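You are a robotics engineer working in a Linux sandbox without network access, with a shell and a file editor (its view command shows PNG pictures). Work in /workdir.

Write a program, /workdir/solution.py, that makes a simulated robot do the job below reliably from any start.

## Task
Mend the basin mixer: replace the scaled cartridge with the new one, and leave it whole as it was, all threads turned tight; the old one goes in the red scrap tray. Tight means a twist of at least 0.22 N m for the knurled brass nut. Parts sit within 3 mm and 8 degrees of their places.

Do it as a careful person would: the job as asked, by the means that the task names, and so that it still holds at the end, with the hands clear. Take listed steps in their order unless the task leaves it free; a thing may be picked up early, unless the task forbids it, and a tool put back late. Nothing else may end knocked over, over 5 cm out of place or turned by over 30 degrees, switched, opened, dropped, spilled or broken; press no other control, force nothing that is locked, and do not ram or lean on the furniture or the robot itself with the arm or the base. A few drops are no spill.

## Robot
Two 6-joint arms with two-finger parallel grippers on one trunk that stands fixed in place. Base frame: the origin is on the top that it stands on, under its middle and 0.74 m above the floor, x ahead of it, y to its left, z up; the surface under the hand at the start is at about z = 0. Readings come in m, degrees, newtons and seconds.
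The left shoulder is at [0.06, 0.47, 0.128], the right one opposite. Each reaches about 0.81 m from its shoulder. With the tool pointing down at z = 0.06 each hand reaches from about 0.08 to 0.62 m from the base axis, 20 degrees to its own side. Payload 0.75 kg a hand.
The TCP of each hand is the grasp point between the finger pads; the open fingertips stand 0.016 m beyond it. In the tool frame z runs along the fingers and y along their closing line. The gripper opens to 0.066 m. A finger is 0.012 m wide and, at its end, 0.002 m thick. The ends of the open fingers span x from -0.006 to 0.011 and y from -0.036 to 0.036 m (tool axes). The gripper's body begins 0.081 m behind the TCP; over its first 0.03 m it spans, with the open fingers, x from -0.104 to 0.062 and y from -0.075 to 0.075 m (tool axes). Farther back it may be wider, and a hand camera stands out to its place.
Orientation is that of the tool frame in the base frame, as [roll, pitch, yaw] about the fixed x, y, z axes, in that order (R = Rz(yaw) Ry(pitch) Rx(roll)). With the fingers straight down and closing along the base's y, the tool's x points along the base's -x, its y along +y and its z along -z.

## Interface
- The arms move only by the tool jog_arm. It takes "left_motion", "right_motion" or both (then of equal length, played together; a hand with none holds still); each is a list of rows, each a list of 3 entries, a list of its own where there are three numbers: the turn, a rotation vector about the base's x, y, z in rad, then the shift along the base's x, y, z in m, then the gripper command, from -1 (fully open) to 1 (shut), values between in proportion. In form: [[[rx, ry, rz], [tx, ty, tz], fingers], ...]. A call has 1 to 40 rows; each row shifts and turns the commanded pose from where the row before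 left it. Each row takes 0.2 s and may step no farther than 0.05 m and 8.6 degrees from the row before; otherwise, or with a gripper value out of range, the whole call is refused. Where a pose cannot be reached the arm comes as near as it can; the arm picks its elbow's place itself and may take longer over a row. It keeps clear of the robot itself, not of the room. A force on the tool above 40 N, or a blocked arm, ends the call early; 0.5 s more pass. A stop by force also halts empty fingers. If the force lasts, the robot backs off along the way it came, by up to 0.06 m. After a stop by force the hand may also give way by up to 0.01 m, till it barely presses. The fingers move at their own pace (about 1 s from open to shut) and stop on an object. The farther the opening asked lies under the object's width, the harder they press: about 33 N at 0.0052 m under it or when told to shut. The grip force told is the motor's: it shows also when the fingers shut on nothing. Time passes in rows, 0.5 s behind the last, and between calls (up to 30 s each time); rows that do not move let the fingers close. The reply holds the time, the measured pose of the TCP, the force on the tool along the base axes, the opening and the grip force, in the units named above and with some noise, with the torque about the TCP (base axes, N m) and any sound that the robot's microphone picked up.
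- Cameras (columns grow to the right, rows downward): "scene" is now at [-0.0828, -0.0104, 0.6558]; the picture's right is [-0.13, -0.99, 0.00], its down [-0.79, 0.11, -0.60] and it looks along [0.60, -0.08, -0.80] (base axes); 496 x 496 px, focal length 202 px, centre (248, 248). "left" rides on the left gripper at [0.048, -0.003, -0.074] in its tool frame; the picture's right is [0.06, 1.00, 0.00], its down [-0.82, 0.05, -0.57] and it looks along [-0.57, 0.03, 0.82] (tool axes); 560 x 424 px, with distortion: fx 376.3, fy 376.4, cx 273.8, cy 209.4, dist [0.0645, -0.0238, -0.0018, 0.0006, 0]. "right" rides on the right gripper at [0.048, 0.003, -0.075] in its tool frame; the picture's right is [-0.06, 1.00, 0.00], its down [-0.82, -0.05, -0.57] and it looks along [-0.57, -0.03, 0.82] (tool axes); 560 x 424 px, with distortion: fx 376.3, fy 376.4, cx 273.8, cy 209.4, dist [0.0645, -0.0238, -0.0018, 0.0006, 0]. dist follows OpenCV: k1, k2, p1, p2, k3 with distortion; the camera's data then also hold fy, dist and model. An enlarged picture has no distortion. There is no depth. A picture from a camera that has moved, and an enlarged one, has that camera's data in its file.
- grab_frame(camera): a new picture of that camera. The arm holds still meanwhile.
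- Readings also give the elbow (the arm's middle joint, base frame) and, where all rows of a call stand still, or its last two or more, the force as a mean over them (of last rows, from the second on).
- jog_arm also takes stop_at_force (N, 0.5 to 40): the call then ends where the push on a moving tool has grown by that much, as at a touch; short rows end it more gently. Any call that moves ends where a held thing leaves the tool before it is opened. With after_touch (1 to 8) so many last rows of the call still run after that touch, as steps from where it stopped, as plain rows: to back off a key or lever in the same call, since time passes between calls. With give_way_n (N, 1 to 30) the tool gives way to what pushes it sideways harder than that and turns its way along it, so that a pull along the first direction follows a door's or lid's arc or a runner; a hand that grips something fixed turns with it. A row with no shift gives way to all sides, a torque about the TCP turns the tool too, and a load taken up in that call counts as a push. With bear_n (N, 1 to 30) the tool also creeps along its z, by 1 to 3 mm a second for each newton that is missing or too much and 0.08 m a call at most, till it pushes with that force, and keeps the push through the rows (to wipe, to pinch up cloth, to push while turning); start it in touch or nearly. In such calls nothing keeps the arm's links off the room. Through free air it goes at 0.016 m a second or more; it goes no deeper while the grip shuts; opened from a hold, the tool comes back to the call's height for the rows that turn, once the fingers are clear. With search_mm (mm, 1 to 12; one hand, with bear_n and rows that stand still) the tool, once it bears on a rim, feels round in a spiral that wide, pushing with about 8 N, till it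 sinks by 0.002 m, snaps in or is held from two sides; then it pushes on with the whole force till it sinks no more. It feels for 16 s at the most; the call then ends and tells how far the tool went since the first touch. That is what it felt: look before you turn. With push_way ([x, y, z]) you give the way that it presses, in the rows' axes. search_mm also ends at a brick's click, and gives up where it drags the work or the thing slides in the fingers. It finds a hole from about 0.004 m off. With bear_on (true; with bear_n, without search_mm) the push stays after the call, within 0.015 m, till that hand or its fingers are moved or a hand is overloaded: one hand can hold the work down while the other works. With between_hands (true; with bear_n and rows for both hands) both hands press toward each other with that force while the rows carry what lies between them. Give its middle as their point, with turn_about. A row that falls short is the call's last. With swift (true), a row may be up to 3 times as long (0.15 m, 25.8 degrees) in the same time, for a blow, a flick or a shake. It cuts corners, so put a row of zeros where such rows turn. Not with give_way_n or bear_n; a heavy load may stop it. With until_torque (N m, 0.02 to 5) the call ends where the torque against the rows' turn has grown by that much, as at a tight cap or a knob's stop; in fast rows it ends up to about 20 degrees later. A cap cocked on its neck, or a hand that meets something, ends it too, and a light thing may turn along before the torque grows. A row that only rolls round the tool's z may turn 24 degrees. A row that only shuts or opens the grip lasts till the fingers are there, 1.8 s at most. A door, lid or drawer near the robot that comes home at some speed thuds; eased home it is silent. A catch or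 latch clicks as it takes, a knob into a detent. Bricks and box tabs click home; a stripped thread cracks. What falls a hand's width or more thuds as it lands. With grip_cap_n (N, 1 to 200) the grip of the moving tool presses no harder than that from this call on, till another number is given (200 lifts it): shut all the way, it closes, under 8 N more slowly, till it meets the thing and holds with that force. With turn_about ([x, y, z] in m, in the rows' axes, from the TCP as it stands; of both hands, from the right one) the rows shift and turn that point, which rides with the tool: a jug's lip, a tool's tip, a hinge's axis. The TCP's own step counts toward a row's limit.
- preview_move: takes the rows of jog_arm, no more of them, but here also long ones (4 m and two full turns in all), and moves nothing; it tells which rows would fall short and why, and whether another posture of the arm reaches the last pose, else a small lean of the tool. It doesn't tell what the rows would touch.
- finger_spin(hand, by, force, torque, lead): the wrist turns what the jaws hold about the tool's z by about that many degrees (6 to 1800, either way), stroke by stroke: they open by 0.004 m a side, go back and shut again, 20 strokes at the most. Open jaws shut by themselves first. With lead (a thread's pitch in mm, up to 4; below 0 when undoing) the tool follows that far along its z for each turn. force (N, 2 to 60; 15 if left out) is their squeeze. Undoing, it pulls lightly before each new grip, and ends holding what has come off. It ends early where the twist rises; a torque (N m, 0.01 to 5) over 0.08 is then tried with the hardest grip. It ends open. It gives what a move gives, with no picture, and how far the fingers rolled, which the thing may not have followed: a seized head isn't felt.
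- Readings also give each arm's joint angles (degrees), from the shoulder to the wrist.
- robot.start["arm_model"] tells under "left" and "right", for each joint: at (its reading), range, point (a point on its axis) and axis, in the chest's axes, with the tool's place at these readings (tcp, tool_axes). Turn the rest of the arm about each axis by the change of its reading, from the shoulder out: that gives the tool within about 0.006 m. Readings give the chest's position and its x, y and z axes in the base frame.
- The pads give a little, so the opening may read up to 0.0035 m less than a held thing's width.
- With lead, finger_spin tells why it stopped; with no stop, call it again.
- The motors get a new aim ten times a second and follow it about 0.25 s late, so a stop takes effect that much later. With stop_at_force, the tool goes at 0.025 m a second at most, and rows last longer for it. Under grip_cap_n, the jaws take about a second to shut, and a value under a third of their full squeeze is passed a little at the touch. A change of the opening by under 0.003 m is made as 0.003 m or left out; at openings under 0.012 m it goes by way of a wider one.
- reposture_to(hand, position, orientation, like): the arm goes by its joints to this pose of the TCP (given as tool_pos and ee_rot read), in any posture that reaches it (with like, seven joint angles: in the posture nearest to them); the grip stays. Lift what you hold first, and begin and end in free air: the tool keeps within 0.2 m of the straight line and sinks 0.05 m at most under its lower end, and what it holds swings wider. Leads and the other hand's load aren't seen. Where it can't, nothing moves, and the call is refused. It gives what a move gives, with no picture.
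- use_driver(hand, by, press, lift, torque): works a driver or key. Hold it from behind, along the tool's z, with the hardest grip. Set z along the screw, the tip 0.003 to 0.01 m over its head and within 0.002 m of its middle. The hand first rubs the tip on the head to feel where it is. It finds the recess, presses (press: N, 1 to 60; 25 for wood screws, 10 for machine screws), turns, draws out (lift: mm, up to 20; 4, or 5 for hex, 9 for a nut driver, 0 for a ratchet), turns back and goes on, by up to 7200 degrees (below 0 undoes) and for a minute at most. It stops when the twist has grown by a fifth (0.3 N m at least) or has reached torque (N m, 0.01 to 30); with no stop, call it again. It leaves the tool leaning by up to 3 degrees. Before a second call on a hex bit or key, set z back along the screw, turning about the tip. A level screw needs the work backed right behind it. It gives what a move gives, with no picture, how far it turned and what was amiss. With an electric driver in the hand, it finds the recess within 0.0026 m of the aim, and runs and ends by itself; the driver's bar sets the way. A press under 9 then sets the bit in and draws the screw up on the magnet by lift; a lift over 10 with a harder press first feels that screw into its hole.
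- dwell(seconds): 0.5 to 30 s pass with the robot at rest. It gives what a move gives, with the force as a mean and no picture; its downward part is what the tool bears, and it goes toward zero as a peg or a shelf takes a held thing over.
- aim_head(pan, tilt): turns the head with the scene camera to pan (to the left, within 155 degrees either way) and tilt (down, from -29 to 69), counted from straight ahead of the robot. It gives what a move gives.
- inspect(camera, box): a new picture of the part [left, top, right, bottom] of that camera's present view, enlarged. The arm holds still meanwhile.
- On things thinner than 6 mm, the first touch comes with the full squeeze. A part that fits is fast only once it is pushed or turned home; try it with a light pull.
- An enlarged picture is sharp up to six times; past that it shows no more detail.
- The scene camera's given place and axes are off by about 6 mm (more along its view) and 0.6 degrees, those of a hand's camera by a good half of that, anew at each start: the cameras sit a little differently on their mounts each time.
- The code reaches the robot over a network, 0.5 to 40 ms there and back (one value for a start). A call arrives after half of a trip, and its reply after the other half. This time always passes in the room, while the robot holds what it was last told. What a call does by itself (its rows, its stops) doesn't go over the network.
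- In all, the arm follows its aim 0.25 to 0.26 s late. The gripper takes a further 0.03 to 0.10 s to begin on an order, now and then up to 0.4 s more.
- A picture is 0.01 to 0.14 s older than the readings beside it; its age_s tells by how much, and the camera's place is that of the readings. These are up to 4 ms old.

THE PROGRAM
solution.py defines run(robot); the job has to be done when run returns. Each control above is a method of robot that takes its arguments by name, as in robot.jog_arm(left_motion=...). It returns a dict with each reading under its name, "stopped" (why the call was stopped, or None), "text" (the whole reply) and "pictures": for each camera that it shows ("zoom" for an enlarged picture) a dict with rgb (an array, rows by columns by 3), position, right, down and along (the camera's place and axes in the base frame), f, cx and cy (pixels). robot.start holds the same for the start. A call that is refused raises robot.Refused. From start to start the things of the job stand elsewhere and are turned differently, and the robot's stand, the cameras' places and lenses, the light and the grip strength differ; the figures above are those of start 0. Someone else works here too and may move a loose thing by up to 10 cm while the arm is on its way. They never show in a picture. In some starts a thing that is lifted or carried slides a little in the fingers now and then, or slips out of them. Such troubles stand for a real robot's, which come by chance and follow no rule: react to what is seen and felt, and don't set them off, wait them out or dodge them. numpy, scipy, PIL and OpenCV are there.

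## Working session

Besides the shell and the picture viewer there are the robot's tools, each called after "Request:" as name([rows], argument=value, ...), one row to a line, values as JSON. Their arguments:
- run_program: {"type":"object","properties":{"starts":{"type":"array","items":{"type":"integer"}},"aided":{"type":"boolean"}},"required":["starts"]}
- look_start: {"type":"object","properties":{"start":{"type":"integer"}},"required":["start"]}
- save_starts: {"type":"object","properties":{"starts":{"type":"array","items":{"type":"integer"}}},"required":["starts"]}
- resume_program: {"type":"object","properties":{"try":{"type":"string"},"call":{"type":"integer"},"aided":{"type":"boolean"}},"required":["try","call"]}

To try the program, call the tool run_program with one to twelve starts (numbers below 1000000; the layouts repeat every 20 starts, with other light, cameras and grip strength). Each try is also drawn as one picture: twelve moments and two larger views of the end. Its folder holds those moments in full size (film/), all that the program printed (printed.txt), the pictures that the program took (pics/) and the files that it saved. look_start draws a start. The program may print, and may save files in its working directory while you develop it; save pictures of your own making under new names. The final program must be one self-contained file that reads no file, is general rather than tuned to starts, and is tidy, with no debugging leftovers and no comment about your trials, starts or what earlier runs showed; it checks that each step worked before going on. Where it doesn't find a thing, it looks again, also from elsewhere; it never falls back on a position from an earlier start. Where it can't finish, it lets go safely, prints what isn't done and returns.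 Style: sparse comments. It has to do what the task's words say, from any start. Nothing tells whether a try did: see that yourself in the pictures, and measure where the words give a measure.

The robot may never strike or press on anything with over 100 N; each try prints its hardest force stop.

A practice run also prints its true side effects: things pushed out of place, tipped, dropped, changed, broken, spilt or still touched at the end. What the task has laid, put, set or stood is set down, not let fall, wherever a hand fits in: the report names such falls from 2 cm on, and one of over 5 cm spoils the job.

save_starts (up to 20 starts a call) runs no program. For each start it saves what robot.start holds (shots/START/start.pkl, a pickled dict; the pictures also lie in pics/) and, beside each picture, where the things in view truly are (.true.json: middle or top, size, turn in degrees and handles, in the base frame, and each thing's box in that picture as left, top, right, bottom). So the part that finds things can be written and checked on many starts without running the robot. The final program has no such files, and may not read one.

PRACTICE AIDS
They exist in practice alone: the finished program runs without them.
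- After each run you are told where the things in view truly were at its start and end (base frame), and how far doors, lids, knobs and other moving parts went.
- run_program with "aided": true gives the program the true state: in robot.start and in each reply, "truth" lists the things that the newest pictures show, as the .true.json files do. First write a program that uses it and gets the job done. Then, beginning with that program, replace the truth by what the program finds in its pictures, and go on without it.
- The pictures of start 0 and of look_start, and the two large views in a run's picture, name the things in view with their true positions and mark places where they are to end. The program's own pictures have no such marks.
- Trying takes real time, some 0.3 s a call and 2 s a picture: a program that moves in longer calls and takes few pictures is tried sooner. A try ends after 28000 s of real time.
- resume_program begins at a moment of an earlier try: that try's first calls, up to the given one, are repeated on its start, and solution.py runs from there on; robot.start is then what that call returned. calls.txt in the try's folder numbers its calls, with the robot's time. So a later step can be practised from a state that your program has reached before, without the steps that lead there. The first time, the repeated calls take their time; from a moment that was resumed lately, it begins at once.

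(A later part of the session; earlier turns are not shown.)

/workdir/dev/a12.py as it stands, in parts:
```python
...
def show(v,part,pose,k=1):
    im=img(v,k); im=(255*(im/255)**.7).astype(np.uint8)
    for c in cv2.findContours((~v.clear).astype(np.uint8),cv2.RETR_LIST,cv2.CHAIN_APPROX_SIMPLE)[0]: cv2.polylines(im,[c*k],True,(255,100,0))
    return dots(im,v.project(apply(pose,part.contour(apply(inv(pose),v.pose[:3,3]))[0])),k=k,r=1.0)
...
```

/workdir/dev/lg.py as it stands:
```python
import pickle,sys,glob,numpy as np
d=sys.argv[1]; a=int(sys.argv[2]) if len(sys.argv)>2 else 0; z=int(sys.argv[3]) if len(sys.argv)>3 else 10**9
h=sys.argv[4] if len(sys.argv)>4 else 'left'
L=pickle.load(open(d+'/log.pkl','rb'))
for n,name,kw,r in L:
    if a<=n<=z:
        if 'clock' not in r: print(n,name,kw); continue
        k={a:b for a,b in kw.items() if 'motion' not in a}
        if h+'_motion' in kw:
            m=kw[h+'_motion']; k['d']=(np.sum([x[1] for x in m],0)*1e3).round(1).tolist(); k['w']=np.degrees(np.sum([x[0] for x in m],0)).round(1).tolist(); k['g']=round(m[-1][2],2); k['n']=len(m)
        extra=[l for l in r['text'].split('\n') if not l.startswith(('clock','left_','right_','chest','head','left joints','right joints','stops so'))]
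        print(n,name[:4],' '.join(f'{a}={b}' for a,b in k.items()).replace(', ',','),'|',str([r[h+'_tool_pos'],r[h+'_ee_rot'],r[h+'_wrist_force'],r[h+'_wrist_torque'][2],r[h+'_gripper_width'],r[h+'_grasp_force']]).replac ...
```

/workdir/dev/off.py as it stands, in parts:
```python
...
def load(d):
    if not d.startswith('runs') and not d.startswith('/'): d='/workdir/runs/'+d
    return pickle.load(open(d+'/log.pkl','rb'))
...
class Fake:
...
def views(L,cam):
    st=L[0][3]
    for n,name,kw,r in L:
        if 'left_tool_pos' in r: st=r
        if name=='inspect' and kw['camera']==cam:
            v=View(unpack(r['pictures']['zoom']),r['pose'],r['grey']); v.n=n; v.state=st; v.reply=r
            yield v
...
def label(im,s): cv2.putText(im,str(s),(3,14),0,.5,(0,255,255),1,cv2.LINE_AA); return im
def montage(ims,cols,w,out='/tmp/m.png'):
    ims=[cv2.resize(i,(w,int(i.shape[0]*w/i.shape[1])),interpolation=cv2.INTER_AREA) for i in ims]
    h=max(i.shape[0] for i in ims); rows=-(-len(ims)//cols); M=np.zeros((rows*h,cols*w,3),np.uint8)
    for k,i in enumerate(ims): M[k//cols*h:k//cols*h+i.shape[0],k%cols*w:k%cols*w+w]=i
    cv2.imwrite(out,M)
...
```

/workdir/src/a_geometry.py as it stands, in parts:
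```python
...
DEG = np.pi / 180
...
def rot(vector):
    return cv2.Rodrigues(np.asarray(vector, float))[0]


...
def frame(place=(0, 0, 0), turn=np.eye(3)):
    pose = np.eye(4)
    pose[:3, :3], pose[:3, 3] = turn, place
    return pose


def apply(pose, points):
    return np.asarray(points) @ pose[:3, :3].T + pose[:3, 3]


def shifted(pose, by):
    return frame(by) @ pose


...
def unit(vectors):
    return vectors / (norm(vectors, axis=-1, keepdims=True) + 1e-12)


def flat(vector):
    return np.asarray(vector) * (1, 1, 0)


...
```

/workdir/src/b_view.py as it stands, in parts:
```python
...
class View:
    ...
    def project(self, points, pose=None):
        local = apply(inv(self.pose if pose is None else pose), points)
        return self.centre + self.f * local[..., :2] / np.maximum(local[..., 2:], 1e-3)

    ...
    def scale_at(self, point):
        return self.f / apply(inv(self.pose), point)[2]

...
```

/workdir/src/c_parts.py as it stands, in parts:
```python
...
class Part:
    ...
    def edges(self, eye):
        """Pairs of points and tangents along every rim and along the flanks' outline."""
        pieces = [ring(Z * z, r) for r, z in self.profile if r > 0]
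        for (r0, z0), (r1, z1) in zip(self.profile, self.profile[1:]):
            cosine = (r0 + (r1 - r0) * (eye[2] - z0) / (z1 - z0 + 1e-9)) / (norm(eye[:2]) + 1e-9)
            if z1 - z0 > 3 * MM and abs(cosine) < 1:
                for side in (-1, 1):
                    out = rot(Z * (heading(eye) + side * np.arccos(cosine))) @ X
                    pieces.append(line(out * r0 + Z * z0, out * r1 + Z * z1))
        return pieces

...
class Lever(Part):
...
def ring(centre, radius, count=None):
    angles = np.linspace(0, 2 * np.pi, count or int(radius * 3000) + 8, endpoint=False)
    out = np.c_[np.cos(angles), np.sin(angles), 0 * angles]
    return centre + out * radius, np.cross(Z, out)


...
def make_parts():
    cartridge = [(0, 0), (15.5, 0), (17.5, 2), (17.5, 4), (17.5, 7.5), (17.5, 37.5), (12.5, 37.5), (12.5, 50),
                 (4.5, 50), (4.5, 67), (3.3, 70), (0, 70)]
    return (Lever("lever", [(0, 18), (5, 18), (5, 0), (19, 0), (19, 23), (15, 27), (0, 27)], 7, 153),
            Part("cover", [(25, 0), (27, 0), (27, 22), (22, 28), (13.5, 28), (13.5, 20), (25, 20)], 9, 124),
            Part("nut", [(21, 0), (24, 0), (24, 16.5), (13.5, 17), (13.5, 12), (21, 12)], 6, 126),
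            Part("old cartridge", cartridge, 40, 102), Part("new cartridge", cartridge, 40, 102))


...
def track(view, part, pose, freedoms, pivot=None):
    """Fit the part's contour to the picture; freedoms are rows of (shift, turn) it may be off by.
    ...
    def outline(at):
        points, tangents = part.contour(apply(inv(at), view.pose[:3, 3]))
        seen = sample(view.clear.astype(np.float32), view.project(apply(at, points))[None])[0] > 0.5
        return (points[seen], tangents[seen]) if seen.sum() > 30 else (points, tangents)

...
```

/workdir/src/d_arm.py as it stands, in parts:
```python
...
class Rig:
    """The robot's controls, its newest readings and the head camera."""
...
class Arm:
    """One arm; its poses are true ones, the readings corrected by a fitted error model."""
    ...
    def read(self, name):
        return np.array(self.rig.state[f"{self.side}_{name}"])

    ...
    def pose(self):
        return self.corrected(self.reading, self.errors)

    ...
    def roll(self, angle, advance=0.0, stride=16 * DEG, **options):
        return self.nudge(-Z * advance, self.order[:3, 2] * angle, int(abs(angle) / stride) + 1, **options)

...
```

```bash
cd /workdir; cat > sh.sh <<'EOF'
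#!/bin/bash
sed -e 's/  */ /g; s/\[ /[/g' -e "s/'size.*'yaw/'yaw/; s/ lean//; s/ err//; s/'name': //; s/'centre': //; s/'foot_top_z': //; s/stopped in row//" runs/$1/out.txt | cut -c1-${2:-130}
EOF
chmod +x sh.sh; ./sh.sh 015_start20 | awk '/pick new/{p=1} p||/STOP|HEARD|cal/' | grep -v -e coarse -e corr -e trim | awk '/pick/{k=1} /put/{k=0} !(k&&/down|shut|lifted/)' | sed 's/ w=[0-9.]*//' ; echo; ./sh.sh 015_start40 | grep -e STOP -e HEARD -e '---' -e seen -e inhand -e "{" | grep -v "brass nut', .0.269"
```

```text
[29] cal 8 7 0.3342985673837874 [0.747 0.0068 -0.0765 -2.5235 -1.2213 -1.8774 -0.0182 0.114 0.1459 -0.2812] [-1.8818 2.9769 0.7314
[49] HEARD pop
[265] --- put scaled cartridge
[278] {'scaled cartridge', [0.265, 0.419, 0.035], 'yaw': -90.0, 'tilt': 0, [0.0, 0.07]}
[290] --- pick new
[294] seen 0.9652996845425867 [0.2436 -1.0822 -1.3403]
[305] inhand 0.8921161825726142 [0.2333 0.5622 -0.2954] [0.0855 -0.2395 0. ]
[321] --- put new cartridge
[334] down F=[1.2 -1.8 0.5] Tz=0.0=0.76=[0.4 0.9 30.7]
[335] down F=[2. -5.2 1.4] Tz=0.02=0.66=[0.5 0.2 29.2]
[336] down F=[3.6 -4.6 1.5] Tz=0.0=0.60=[-0.1 -0.2 26.2]
[337] down F=[3.8 -5.1 2.1] Tz=0.05=0.69=[0.3 -0.1 23.2]
[338] down F=[2.1 -3.8 1.9] Tz=0.02=0.69=[0.2 -0.4 21.6]
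[339] down F=[2.1 -4.8 1.7] Tz=0.01=0.64=[0.3 -0.5 18.5]
[340] down F=[3.5 -5.7 1.8] Tz=-0.02=0.61=[0.3 -0.6 14.8]
[341] down F=[4. -5.8 2.2] Tz=0.02=0.71=[0.1 -0.6 12.5]
[342] down F=[4.1 -6.4 2.7] Tz=0.02=0.70=[0.3 -0.2 9. ]
[343] down F=[5.8 -7.8 2.2] Tz=0.04=0.80=[0.4 -0.6 5.9]
[344] down F=[6.2 -7.1 0.5] Tz=-0.01=0.81=[0.6 -0.7 3.5]
[345] down F=[4.3 -7. 1.7] Tz=0.04=0.81=[0.6 -0.6 3.5]
[346] down F=[6.5 -9.8 4.5] Tz=0.04=0.92=[0.4 -0.5 -0.1]
[347] down F=[3.6 -6.7 1.6] Tz=-0.03=0.94=[0.5 -0.6 -0.1]
[348] down F=[5.8 -8.1 4.4] Tz=0.03=0.93=[0.5 -0.6 -0.1]
[349] down F=[6.9 -10.6 10.5] Tz=0.06=0.96=[0.5 -0.7 -0.1]
[350] down F=[5.6 -9. 6.3] Tz=0.02=0.87=[0.4 -0.6 -0.1]
[351] down F=[7.5 -10. 11.9] Tz=0.03=0.87=[0.4 -0.6 -0.1]
[352] down F=[5. -8.8 10.5] Tz=0.0=0.87=[0.5 -0.6 -0.1]
[353] down F=[9.4 -11.9 17. ] Tz=0.03=0.92=[0.5 -0.7 -0.1]
[354] down F=[7.4 -12. 14.9] Tz=0.0=0.92=[0.5 -0.7 -0.1]
[355] down F=[8.4 -12.4 17.7] Tz=0.02=0.92=[0.5 -0.7 -0.1]
[356] down F=[9.4 -13.7 20.6] Tz=0.03=0.92=[0.5 -0.7 -0.1]
[357] down F=[9.9 -14.1 20.4] Tz=0.05=0.97=[0.5 -0.8 -0.1]
[358] down F=[9.1 -14.6 23.9] Tz=0.02=0.89=[0.5 -0.8 -0.2]
[359] down F=[9.1 -12.3 22.4] Tz=0.05=0.89=[0.5 -0.8 -0.2]
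[360] down F=[9.9 -15. 24.6] Tz=0.05=0.89=[0.5 -0.8 -0.3]
[361] down F=[10.5 -16.5 29.9] Tz=-0.03=0.89=[0.2 -0.9 -1.4]
[362] down F=[10.2 -17.1 25.5] Tz=0.02=0.89=[0.1 -0.9 -1.5]
[363] down F=[10.6 -15.9 30.2] Tz=0.01=0.89=[0. -0.9 -2.5]
[364] down F=[11.3 -18.3 28.7] Tz=0.06=0.89=[-0.1 -0.9 -2.7]
[365] STOP  1 (left hand): the force on the tool passed its limit at 41 N (the readings are from after the stop); the commanded po
[365] down F=[2.1 -2.3 0.9] Tz=0.03=0.89=[-0.7 -1.1 -3.6]
[366] down F=[-4.9 7.2 10.8] Tz=0.01=3.15=[0.6 -2.6 -3. ]
[367] down F=[-3.5 5.1 3.2] Tz=-0.02=3.23=[0.6 -2.7 -3. ]
[368] down F=[-3.3 4.4 11.9] Tz=0.01=3.30=[0.7 -2.7 -3. ]
[369] down F=[-1. 0.9 6.2] Tz=0.05=3.29=[0.9 -2.4 -2.7]
[370] down F=[-0.8 -0.7 14.5] Tz=0.02=3.65=[0.9 -2.5 -2.7]
[371] down F=[0.6 -2.6 10.5] Tz=-0.03=3.57=[0.8 -2.2 -2.6]
[372] down F=[0.8 -3.5 14.2] Tz=-0.01=3.57=[0.8 -2.2 -2.7]
[373] down F=[2.3 -4.8 13.5] Tz=0.02=3.30=[0.6 -2.1 -2.8]
[374] down F=[3.3 -7.8 18.7] Tz=0.08=3.23=[0.6 -2. -2.8]
[375] down F=[4.9 -9.5 17.4] Tz=-0.01=3.23=[0.7 -2. -2.8]
[376] down F=[6.6 -13.5 19.9] Tz=0.02=3.23=[0.6 -2. -2.8]
[377] down F=[6.1 -11.2 20.2] Tz=0.01=3.31=[0.7 -2. -2.8]
[378] down F=[9.5 -16.6 24.6] Tz=0.03=3.31=[0.7 -2. -2.8]
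[379] down F=[11.4 -20.3 26.6] Tz=0.03=3.32=[0.8 -1.9 -2.8]
[380] down F=[10.1 -19.2 23.4] Tz=0.06=3.32=[0.8 -1.9 -2.7]
[381] down F=[10.4 -18.1 27.7] Tz=0.04=3.32=[0.8 -1.9 -2.8]
[382] down F=[10.5 -19.9 25.1] Tz=0.01=3.32=[0.8 -2. -2.7]
[383] down F=[11.4 -20.9 31.3] Tz=0.07=3.32=[0.8 -2. -2.7]
[384] STOP  2 (left hand): the force on the tool passed its limit at 42 N (the readings are from after the stop); the commanded po
[384] ease F=[-0.2 -1.3 0.9] Tz=0.0=3.34=[0.9 -1.8 -2.8]
[385] open F=[-0.9 0.2 -0.7] Tz=0.01=3.40=[0.8 -2.1 -2.6]
[389] {'new cartridge', [0.305, 0.1, 0.137], 'yaw': 32.0, 'tilt': 0, [0.102, 0.172]}
[391] --- pick nut
[400] seen 0.9951923076923077 [-2.1479 2.2177 -1.64 ]
[410] inhand 0.9744897959183674 [-0.5162 -0.1291 1.4501] [0.1811 -0.3743 -0. ]
[411] --- put knurled brass nut
[417] down F=[1.7 -2.4 0.6] Tz=-0.02=1.46=[-0. -0.8 23.7]
[418] down F=[1.2 -2. 1. ] Tz=-0.01=1.36=[0.2 -1.1 21.9]
[419] down F=[1.2 -3.2 0.8] Tz=0.05=1.56=[-0.4 0.3 16.3]
[420] down F=[1.5 -2.5 1.7] Tz=0.0=1.36=[0.1 -0.3 15.4]
[421] down F=[1.9 -2.2 0.5] Tz=0.02=1.36=[0.4 0.3 12.4]
[422] down F=[1.7 -3.1 1.6] Tz=0.02=1.26=[0.6 0. 10.1]
[423] down F=[1.6 -2.1 1.3] Tz=0.0=1.16=[0.3 -0.1 7.4]
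[424] down F=[3.3 -3. 1.6] Tz=0.01=1.06=[-0.1 -0.4 4.4]
[425] down F=[2.7 -3.6 9.1] Tz=-0.01=0.97=[0.2 -0.4 3.2]
[426] ease F=[1.7 -4.1 -2. ] Tz=0.0=0.97=[0.2 -0.4 3.2]
[428] back F=[-1.9 4. -0.4] Tz=0.0=3.20=[-0.2 3.7 6.4]
[432] shut F=[-1.4 3.4 0.1] Tz=0.01=2.34=[0. -0.4 7.2]
[433] roll -91.9 F=[0.4 1.9 4.1] Tz=0.03=1.93=[-0.5 -0.6 6.1]
[434] roll -31.2 F=[-2.6 2.4 -0.6] Tz=0.09=0.92=[-0.5 -0.2 5.8]
[435] roll 29.1 F=[-3.2 5.1 -0.4] Tz=-0.01=1.42=[-0.2 -0.1 6.1]
[436] roll 88.7 F=[-4.3 5.4 0.1] Tz=0.0=2.00=[-0.3 -0.2 6.3]
[437] roll 148.3 F=[-1.8 3.3 0.7] Tz=0.02=2.54=[-0.2 -0. 6.1]
[438] {'knurled brass nut', [0.305, 0.1, 0.138], 'yaw': 81.0, 'tilt': 0, [0.129, 0.146]}
[440] back F=[-1.2 1.5 -1.5] Tz=0.0=2.53=[-1.7 -0.7 0.6]
[442] shut F=[-2.9 1.9 0.3] Tz=-0.02=2.91=[-0. 0.3 1.2]
[443] roll -90.2 F=[1.5 -1.3 3. ] Tz=0.07=2.32=[0.1 0.1 0.7]
[444] roll -29.3 F=[-2. 1. -0.4] Tz=0.02=1.29=[0.1 -0.2 0.6]
[445] roll 30.6 F=[-0.7 1.3 0. ] Tz=0.04=1.41=[-0.2 -0.2 0.9]
[446] roll 90.5 F=[-2.7 3.8 0.1] Tz=0.03=2.23=[0.2 0.2 1.3]
[447] roll 150.0 F=[-3. 3.5 0.7] Tz=0.05=2.85=[0.2 0.1 1.3]
[448] {'knurled brass nut', [0.305, 0.1, 0.136], 'yaw': 143.0, 'tilt': 0, [0.128, 0.145]}
[450] back F=[-1.5 2.3 -1.8] Tz=0.0=3.09=[0.8 1.1 -2.2]
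[453] shut F=[0.2 -0.7 -0.7] Tz=-0.05=2.62=[-0.2 -1.3 -0.5]
[454] roll -90.7 F=[-2.7 2.9 2.7] Tz=0.05=2.14=[-2.1 -1.3 -1.5]
[455] roll -29.5 F=[-1.8 3.9 -0.1] Tz=0.05=1.64=[-2.1 1.1 -2.2]
[456] roll 30.5 F=[-4. 7.6 -0.5] Tz=0.0=1.63=[-0.3 2.1 -1.6]
[457] roll 90.4 F=[-1.9 4.1 -0.3] Tz=0.03=2.32=[1.8 1. -1.1]
[458] roll 149.8 F=[-0.6 0. -0.7] Tz=0.05=2.46=[1.9 -1. -1.5]
[459] {'knurled brass nut', [0.305, 0.1, 0.135], 'yaw': -151.0, 'tilt': 0, [0.127, 0.144]}
[461] back F=[-0.8 1.2 -1.7] Tz=-0.02=2.47=[-0.4 -0.6 -4.2]
[465] shut F=[-0.4 1.8 -0.4] Tz=-0.06=2.94=[-0.3 -0.1 -1.9]
[466] roll -90.0 F=[-0.6 -1.6 3.6] Tz=0.03=2.20=[-0.3 -0.3 -2.2]
[467] roll -29.7 F=[2.2 -2.5 0.7] Tz=0.0=1.52=[-0.2 0. -2.4]
[468] roll 30.8 F=[-3.2 2.1 0.2] Tz=0.04=1.64=[-0.2 0.4 -2.2]
[469] STOP  4 (left hand): the torque grew by the amount asked; the commanded pose is now the measured one
[469] roll 57.8 F=[-2.4 8.1 0.9] Tz=-0.57=2.81=[2.2 6.2 -1.6]
[470] tight 57.6 F=[-0.3 3.1 4.9] Tz=-0.33=2.74
[471] tight 57.6 F=[-0.9 3.3 6.2] Tz=-0.13=2.74
[472] tight 57.6 F=[-3.5 6.6 -0.1] Tz=0.05=2.74
[473] tight 57.6 F=[-3.3 5.7 -0.6] Tz=0.29=2.74
[474] tight 59.9 F=[-3.4 6. -0.1] Tz=0.16=2.80
[475] tight 60.8 F=[-2.7 4.8 3. ] Tz=0.29=2.72
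[476] tight 63.0 F=[-2.6 6.3 4. ] Tz=0.17=2.73
[477] tight 64.6 F=[-2.6 8.2 0.5] Tz=0.15=2.75
[484] {'knurled brass nut', [0.305, 0.1, 0.134], 'yaw': 13.0, 'tilt': 0, [0.126, 0.143]}
[486] --- pick cover
[493] seen 0.75 [-0.5076 -0.1198 -3.551 ]
[503] inhand 0.6113207547169811 [-4.9991 -0.0038 4.8913] [-0.3415 -9.8871 -0. ]
[504] --- put chrome cover
[514] down F=[2.5 -3.6 6.1] Tz=-0.02=0.53=[0.1 -0. 18.6]
[515] down F=[1.5 -1.2 3.7] Tz=0.0=0.60=[0.2 -0.1 18.6]
[516] down F=[1.4 -2.4 9.7] Tz=-0.03=0.68=[0.2 -0.1 18.6]
[517] ease F=[0.8 -2.6 1.6] Tz=-0.02=0.72=[0.3 -0.4 18.4]
[518] open F=[-0.8 2.6 0.7] Tz=0.01=0.31=[-0.8 1.6 18.8]
[522] {'chrome cover', [0.302, 0.103, 0.15], 'yaw': -92.0, 'tilt': 17, [0.126, 0.174]}
[524] --- pick lever
[529] seen 0.9820627802690582 [-2.8667 -1.514 -0.3194]
[539] inhand 0.9505494505494505 [-0.295 -0.0104 0.8047] [-0.2067 0.0543 0.1829]
[540] --- put mixer lever
[553] down F=[2.2 -3.2 1.8] Tz=-0.02=1.04=[-0.3 -0.5 16.6]
[554] down F=[2.2 -3.5 5.3] Tz=0.0=1.17=[-0.1 -0.9 14.7]
[555] down F=[0.3 -0.7 2. ] Tz=-0.03=1.12=[-0.5 -0.4 14.9]
[556] down F=[2.2 -3.1 9.8] Tz=0.0=1.04=[-0.2 0.5 13.7]
[557] down F=[1.5 -1.5 7.9] Tz=0.01=0.96=[-0.2 0.7 13.1]
[558] down F=[0.5 -0.7 13.5] Tz=0.04=0.99=[-0.1 0.8 12.9]
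[559] down F=[-0.8 1.2 13.4] Tz=0.03=0.94=[-0.1 0.8 12.9]
[560] down F=[-2.3 2.8 15.9] Tz=-0.01=0.94=[-0.1 0.7 12.6]
[561] down F=[-1.4 3. 17.3] Tz=0.09=1.03=[-0.1 0.7 11.2]
[562] down F=[-4.4 6.5 18.6] Tz=0.06=1.03=[0.1 0.8 11. ]
[563] down F=[-2.8 4.7 24.2] Tz=0.06=1.03=[0.3 0.5 10.7]
[564] ease F=[-4.4 6. 8.3] Tz=0.04=1.34=[0.3 0.6 10.2]
[565] ease F=[-3.6 7.4 -1. ] Tz=0.03=1.18=[0.3 0.6 10.3]
[566] open F=[-2.2 3.3 -1.4] Tz=0.02=1.10=[-0.9 -0.4 10.3]
[570] {'mixer lever', [0.298, 0.133, 0.148], 'yaw': -122.0, 'tilt': 79, [0.09, 0.206]}
[573] cpu 8.3 wall 548

[29] --- pick lever
[42] HEARD pop
[60] --- put mixer lever
[72] {'mixer lever', [0.331, 0.394, 0.014], 'yaw': -96.0, 'tilt': 0, [0.0, 0.027]}
[73] --- pick cover
[101] --- put chrome cover
[115] {'chrome cover', [0.269, 0.331, 0.014], 'yaw': -90.0, 'tilt': 0, [0.0, 0.028]}
[135] {'knurled brass nut', [0.305, 0.1, 0.136], 'yaw': -151.0, 'tilt': 0, [0.127, 0.144]}
[145] {'knurled brass nut', [0.305, 0.1, 0.137], 'yaw': 149.0, 'tilt': 0, [0.128, 0.145]}
[154] {'knurled brass nut', [0.305, 0.1, 0.138], 'yaw': 87.0, 'tilt': 0, [0.13, 0.147]}
[163] {'knurled brass nut', [0.305, 0.1, 0.139], 'yaw': 26.0, 'tilt': 0, [0.13, 0.148]}
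[166] --- pick nut
[180] STOP  6 (left hand): the held thing left the tool; the commanded pose is now the measured one
[183] STOP  6 (left hand): the held thing left the tool; the commanded pose is now the measured one
[197] --- put knurled brass nut
[214] {'knurled brass nut', [0.305, 0.1, 0.139], 'yaw': 24.0, 'tilt': 0, [0.13, 0.147]}
[215] --- pick old
[246] --- put scaled cartridge
[259] {'scaled cartridge', [0.269, 0.418, 0.035], 'yaw': -90.0, 'tilt': 0, [0.0, 0.07]}
[270] {'new cartridge', [0.222, 0.197, 0.035], 'yaw': 33.0, 'tilt': 0, [0.0, 0.07]}
[271] --- pick new
[278] seen 0.9840255591054313 [0.386 -0.8764 -1.1772]
[289] inhand 0.9029535864978903 [0.2549 0.9491 0.4112] [0.3599 0.1635 -0. ]
[305] --- put new cartridge
[340] STOP  1 (left hand): the force on the tool passed its limit at 40 N (the readings are from after the stop); the commanded po
[357] STOP  1 (left hand): the force on the tool passed its limit at 41 N (the readings are from after the stop); the commanded po
[371] STOP  1 (left hand): the force on the tool passed its limit at 42 N (the readings are from after the stop); the commanded po
[378] {'new cartridge', [0.305, 0.1, 0.137], 'yaw': 32.0, 'tilt': 0, [0.102, 0.172]}
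[380] --- pick nut
[389] seen 0.00966183574879227 [3.2081 2.8143 -0.1063]
[398] inhand 0.0 [1.8825 -0.054 0.1589] [-0.2502 -1.4234 -0. ]
[399] --- put knurled brass nut
[453] STOP  4 (left hand): the torque grew by the amount asked; the commanded pose is now the measured one
[470] --- pick cover
[475] seen 0.7598684210526315 [0.4758 -1.8667 -3.3977]
[484] inhand 0.6714285714285714 [-1.9999 -0.9377 9.1549] [0.8402 -5.7266 -0. ]
[485] --- put chrome cover
[501] {'chrome cover', [0.302, 0.103, 0.142], 'yaw': -91.0, 'tilt': 11, [0.121, 0.162]}
[503] --- pick lever
[508] seen 0.9728506787330317 [-2.0087 -0.992 -0.5785]
[517] inhand 0.9431818181818182 [-0.7835 0.5987 0.9828] [-0.0243 -0.6256 5.1964]
[518] --- put mixer lever
[548] {'mixer lever', [0.306, 0.135, 0.168], 'yaw': -93.0, 'tilt': 5, [0.149, 0.186]}
```

```bash
cd /workdir
python3 dev/lg.py runs/015_start40 177 184 | cut -c1-230; ./sh.sh 015_start40 | grep -e back -e roll | head -12; cat > /tmp/t.py <<'EOF'
exec(open('/workdir/dev/off.py').read())
L=load('015_start20'); V=list(views(L,'right'))
montage([label(cv2.imdecode(v.reply['pictures']['zoom']['rgb'],1)[...,::-1].copy(),v.n) for v in V],5,400)
EOF
python3 /tmp/t.py
```

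```text
177 jog_ d=[0.0,0.0,-2.7] w=[0.0,0.0,0.0] g=-0.94 n=1 | [[0.3087,0.0994,0.154],[177.6,-0.6,120.8],[1.9,-3.5,1.6],-0.02,0.0638,0.1]  
178 jog_ d=[0.0,0.0,-1.0] w=[0.0,0.0,0.0] g=-0.94 n=1 | [[0.3088,0.0991,0.1535],[177.6,-0.4,120.8],[1.6,-3.7,1.7],0.01,0.0638,0.1]  
179 jog_ d=[0.0,0.0,0.0] w=[0.0,0.0,0.0] g=1.0 n=2 | [[0.3086,0.0992,0.1532],[177.7,-0.5,120.8],[3.1,-4.1,0.1],-0.03,0.0466,33.0]  
180 jog_ d=[0.0,0.0,65.0] w=[0.0,0.0,0.0] g=1.0 n=13 | [[0.3079,0.1004,0.1723],[177.7,-1.5,121.0],[0.2,0.5,-1.2],0.06,0.0077,33.3] stopped in row 6 (left hand): the held thing left the tool; the commanded pose is now the measured 
181 jog_ d=[0.0,0.0,0.0] w=[0.0,0.0,0.0] g=1.0 n=1 | [[0.3079,0.1004,0.1723],[177.7,-1.5,121.0],[-0.4,0.3,0.1],0.02,0.0077,33.6]  
182 inspect {'camera': 'left', 'box': [65, 0, 456, 296]}
183 jog_ d=[-55.1,31.6,123.3] w=[-0.1,0.0,-33.0] g=1.0 n=11 | [[0.2806,0.115,0.2331],[178.3,-2.2,103.5],[-0.5,-1.6,-1.2],-0.01,0.0,25.1] stopped in row 6 (left hand): the held thing left the tool; the commanded pose is now the mea
184 jog_  | [[0.2868,0.1198,0.2334],[178.1,-2.2,104.8],[0.1,4.7,-2.0],0.1,0.0,25.8]  
[127] back F=[-0.3 0.3 1. ] Tz=0.02 w=57.6=0.86=[-1.3 2. -4. ]
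[130] roll 90.6 F=[-1.1 1.3 2.9] Tz=-0.03 w=46.8=0.23=[0.4 -0.3 -4. ]
[131] roll 30.6 F=[-1.7 2.3 5.1] Tz=-0.03 w=46.8=0.10=[0.3 -0.2 -3.8]
[132] roll -29.4 F=[-1.5 1.9 -0.1] Tz=-0.04 w=46.8=0.14=[-0. -0.2 -3.2]
[133] roll -89.7 F=[-1.2 1.5 -2.6] Tz=-0.04 w=46.8=0.42=[0.1 -0.2 -3. ]
[134] roll -149.2 F=[-1.6 2.3 -3.1] Tz=-0.04 w=46.8=0.32=[-0. -0.1 -2.8]
[137] back F=[-1.6 1.8 -1.3] Tz=-0.04 w=57.8=0.31=[0.3 0.6 -3. ]
[140] roll 90.1 F=[0.1 2.4 0.7] Tz=-0.04 w=46.3=0.18=[-0.1 -0.2 -2.6]
[141] roll 29.6 F=[-0.1 1.5 2.7] Tz=-0.03 w=46.3=0.12=[0.1 -0.3 -2.4]
[142] roll -30.5 F=[0.2 0.4 2.7] Tz=-0.03 w=46.3=0.07=[0.1 -0.2 -2.2]
[143] roll -90.3 F=[1. 0.5 1.8] Tz=-0.02 w=46.3=0.32=[-0. 0. -2.]
[144] roll -150.3 F=[0.6 1.9 0.3] Tz=-0.01 w=46.3=0.34=[-0.2 0.2 -1.8]
```

View /tmp/m.png

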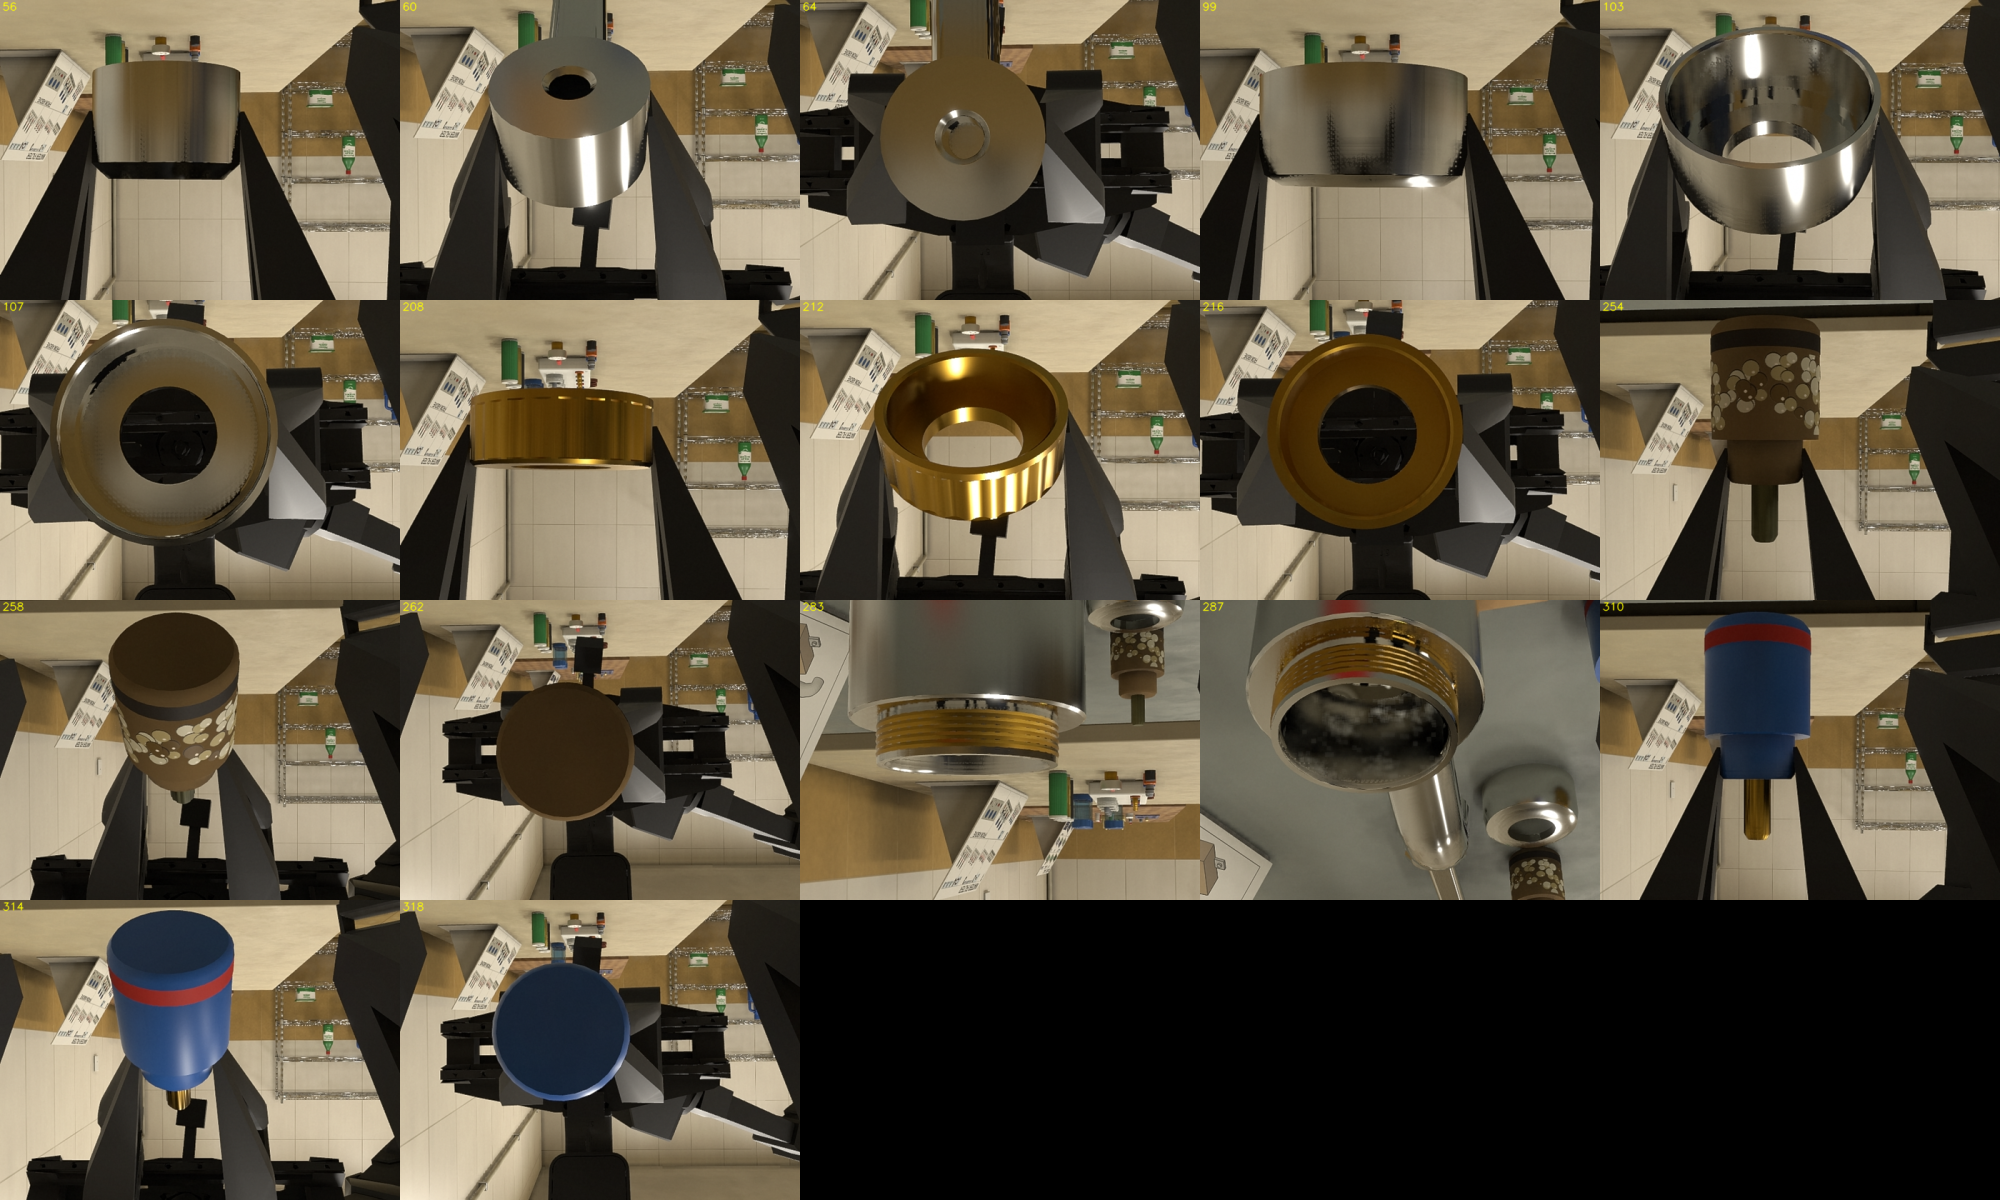

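```bash
cd /workdir; python3 - <<'EOF'
p='/workdir/src/c_parts.py'; s=open(p).read()
a=s.index('        """Pairs of points and tangents'); b=s.index("        for (r0, z0), (r1, z1) in zip")
s=s[:a]+'''        """Pairs of points and tangents along sharp rims, painted bands and the outline."""
        pieces = []
        ways = unit(np.roll(self.profile, -1, 0) - self.profile)
        for (r, z), before, after in zip(self.profile, np.roll(ways, 1, 0), ways):
            if r > 0:
                points, tangents = ring(Z * z, r)
                facing = [((flat(points) / r * dz - Z * dr) * (eye - points)).sum(1) for dr, dz in (before, after)]
                shown = (facing[0] * facing[1] < 0) | (not np.cos(35 * DEG) < before @ after < 0.9999)
                pieces.append((points[shown], tangents[shown]))
'''+s[b:]
s=s.replace("[(25, 0), (27, 0), (27, 22), (22, 28), (13.5, 28), (13.5, 20), (25, 20)]","[(25, 0), (27, 0), (27, 21), (24.5, 24.3), (20, 27), (14, 28), (14, 23), (25, 21)]")
open(p,'w').write(s)
EOF
cat > dev/a14.py <<'EOF'
__name__='x'; exec(open('/workdir/dev/a12.py').read())
P=dict(zip('lcnoN',make_parts())); out=[]
for d in('015_start20',):
  L=load(d); rig=Rig(Fake(L)); a=Arm(rig,'left'); V=list(views(L,'right')); ims=[]
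  for v,k in zip(V,'lllcccnnnooo..NNN'):
    if k=='.': continue
    part=P[k]; rig.state=v.state; T=a.reading; p=T@frame((.002,0,.016+part.pinch),rot(Y*np.pi)@rot(Z*np.pi/2)); x,y,z=v.pose[:3,:3].T
    c={56:(167,120),60:(170,122),64:(163,138),99:(163,125),103:(172,130),107:(167,133),208:(162,128),212:(172,133),216:(165,132),254:(165,127),258:(178,128),262:(167,152),310:(157,127),314:(173,127),318:(163,133)}[v.n]
    c=np.array(c)*v.size[0]/400; mid=apply(p,Z*part.height/2); e=(c-v.project(mid))/v.scale_at(mid); p=shifted(p,x*e[0]+y*e[1])
    fr=[(x*.001,O),(y*.001,O),(z*.007,O),(O,x*3*DEG),(O,y*3*DEG),(O,z*3*DEG)]
    for f in(1,.5,.2): p,q=track(v,part,p,[(a_*f,b_*f) for a_,b_ in fr])
    out.append((k,v.n,p)); ims.append(label(show(v,part,p,2)[:,90:850].copy(),f'{v.n} {q:.2f}'))
pickle.dump(out,open('/tmp/side.pkl','wb')); montage([ims[i] for i in (1,3,4,5,6,7,8,12,13)],3,640)
EOF
python3 dev/a14.py
```

```text
(no output)
```

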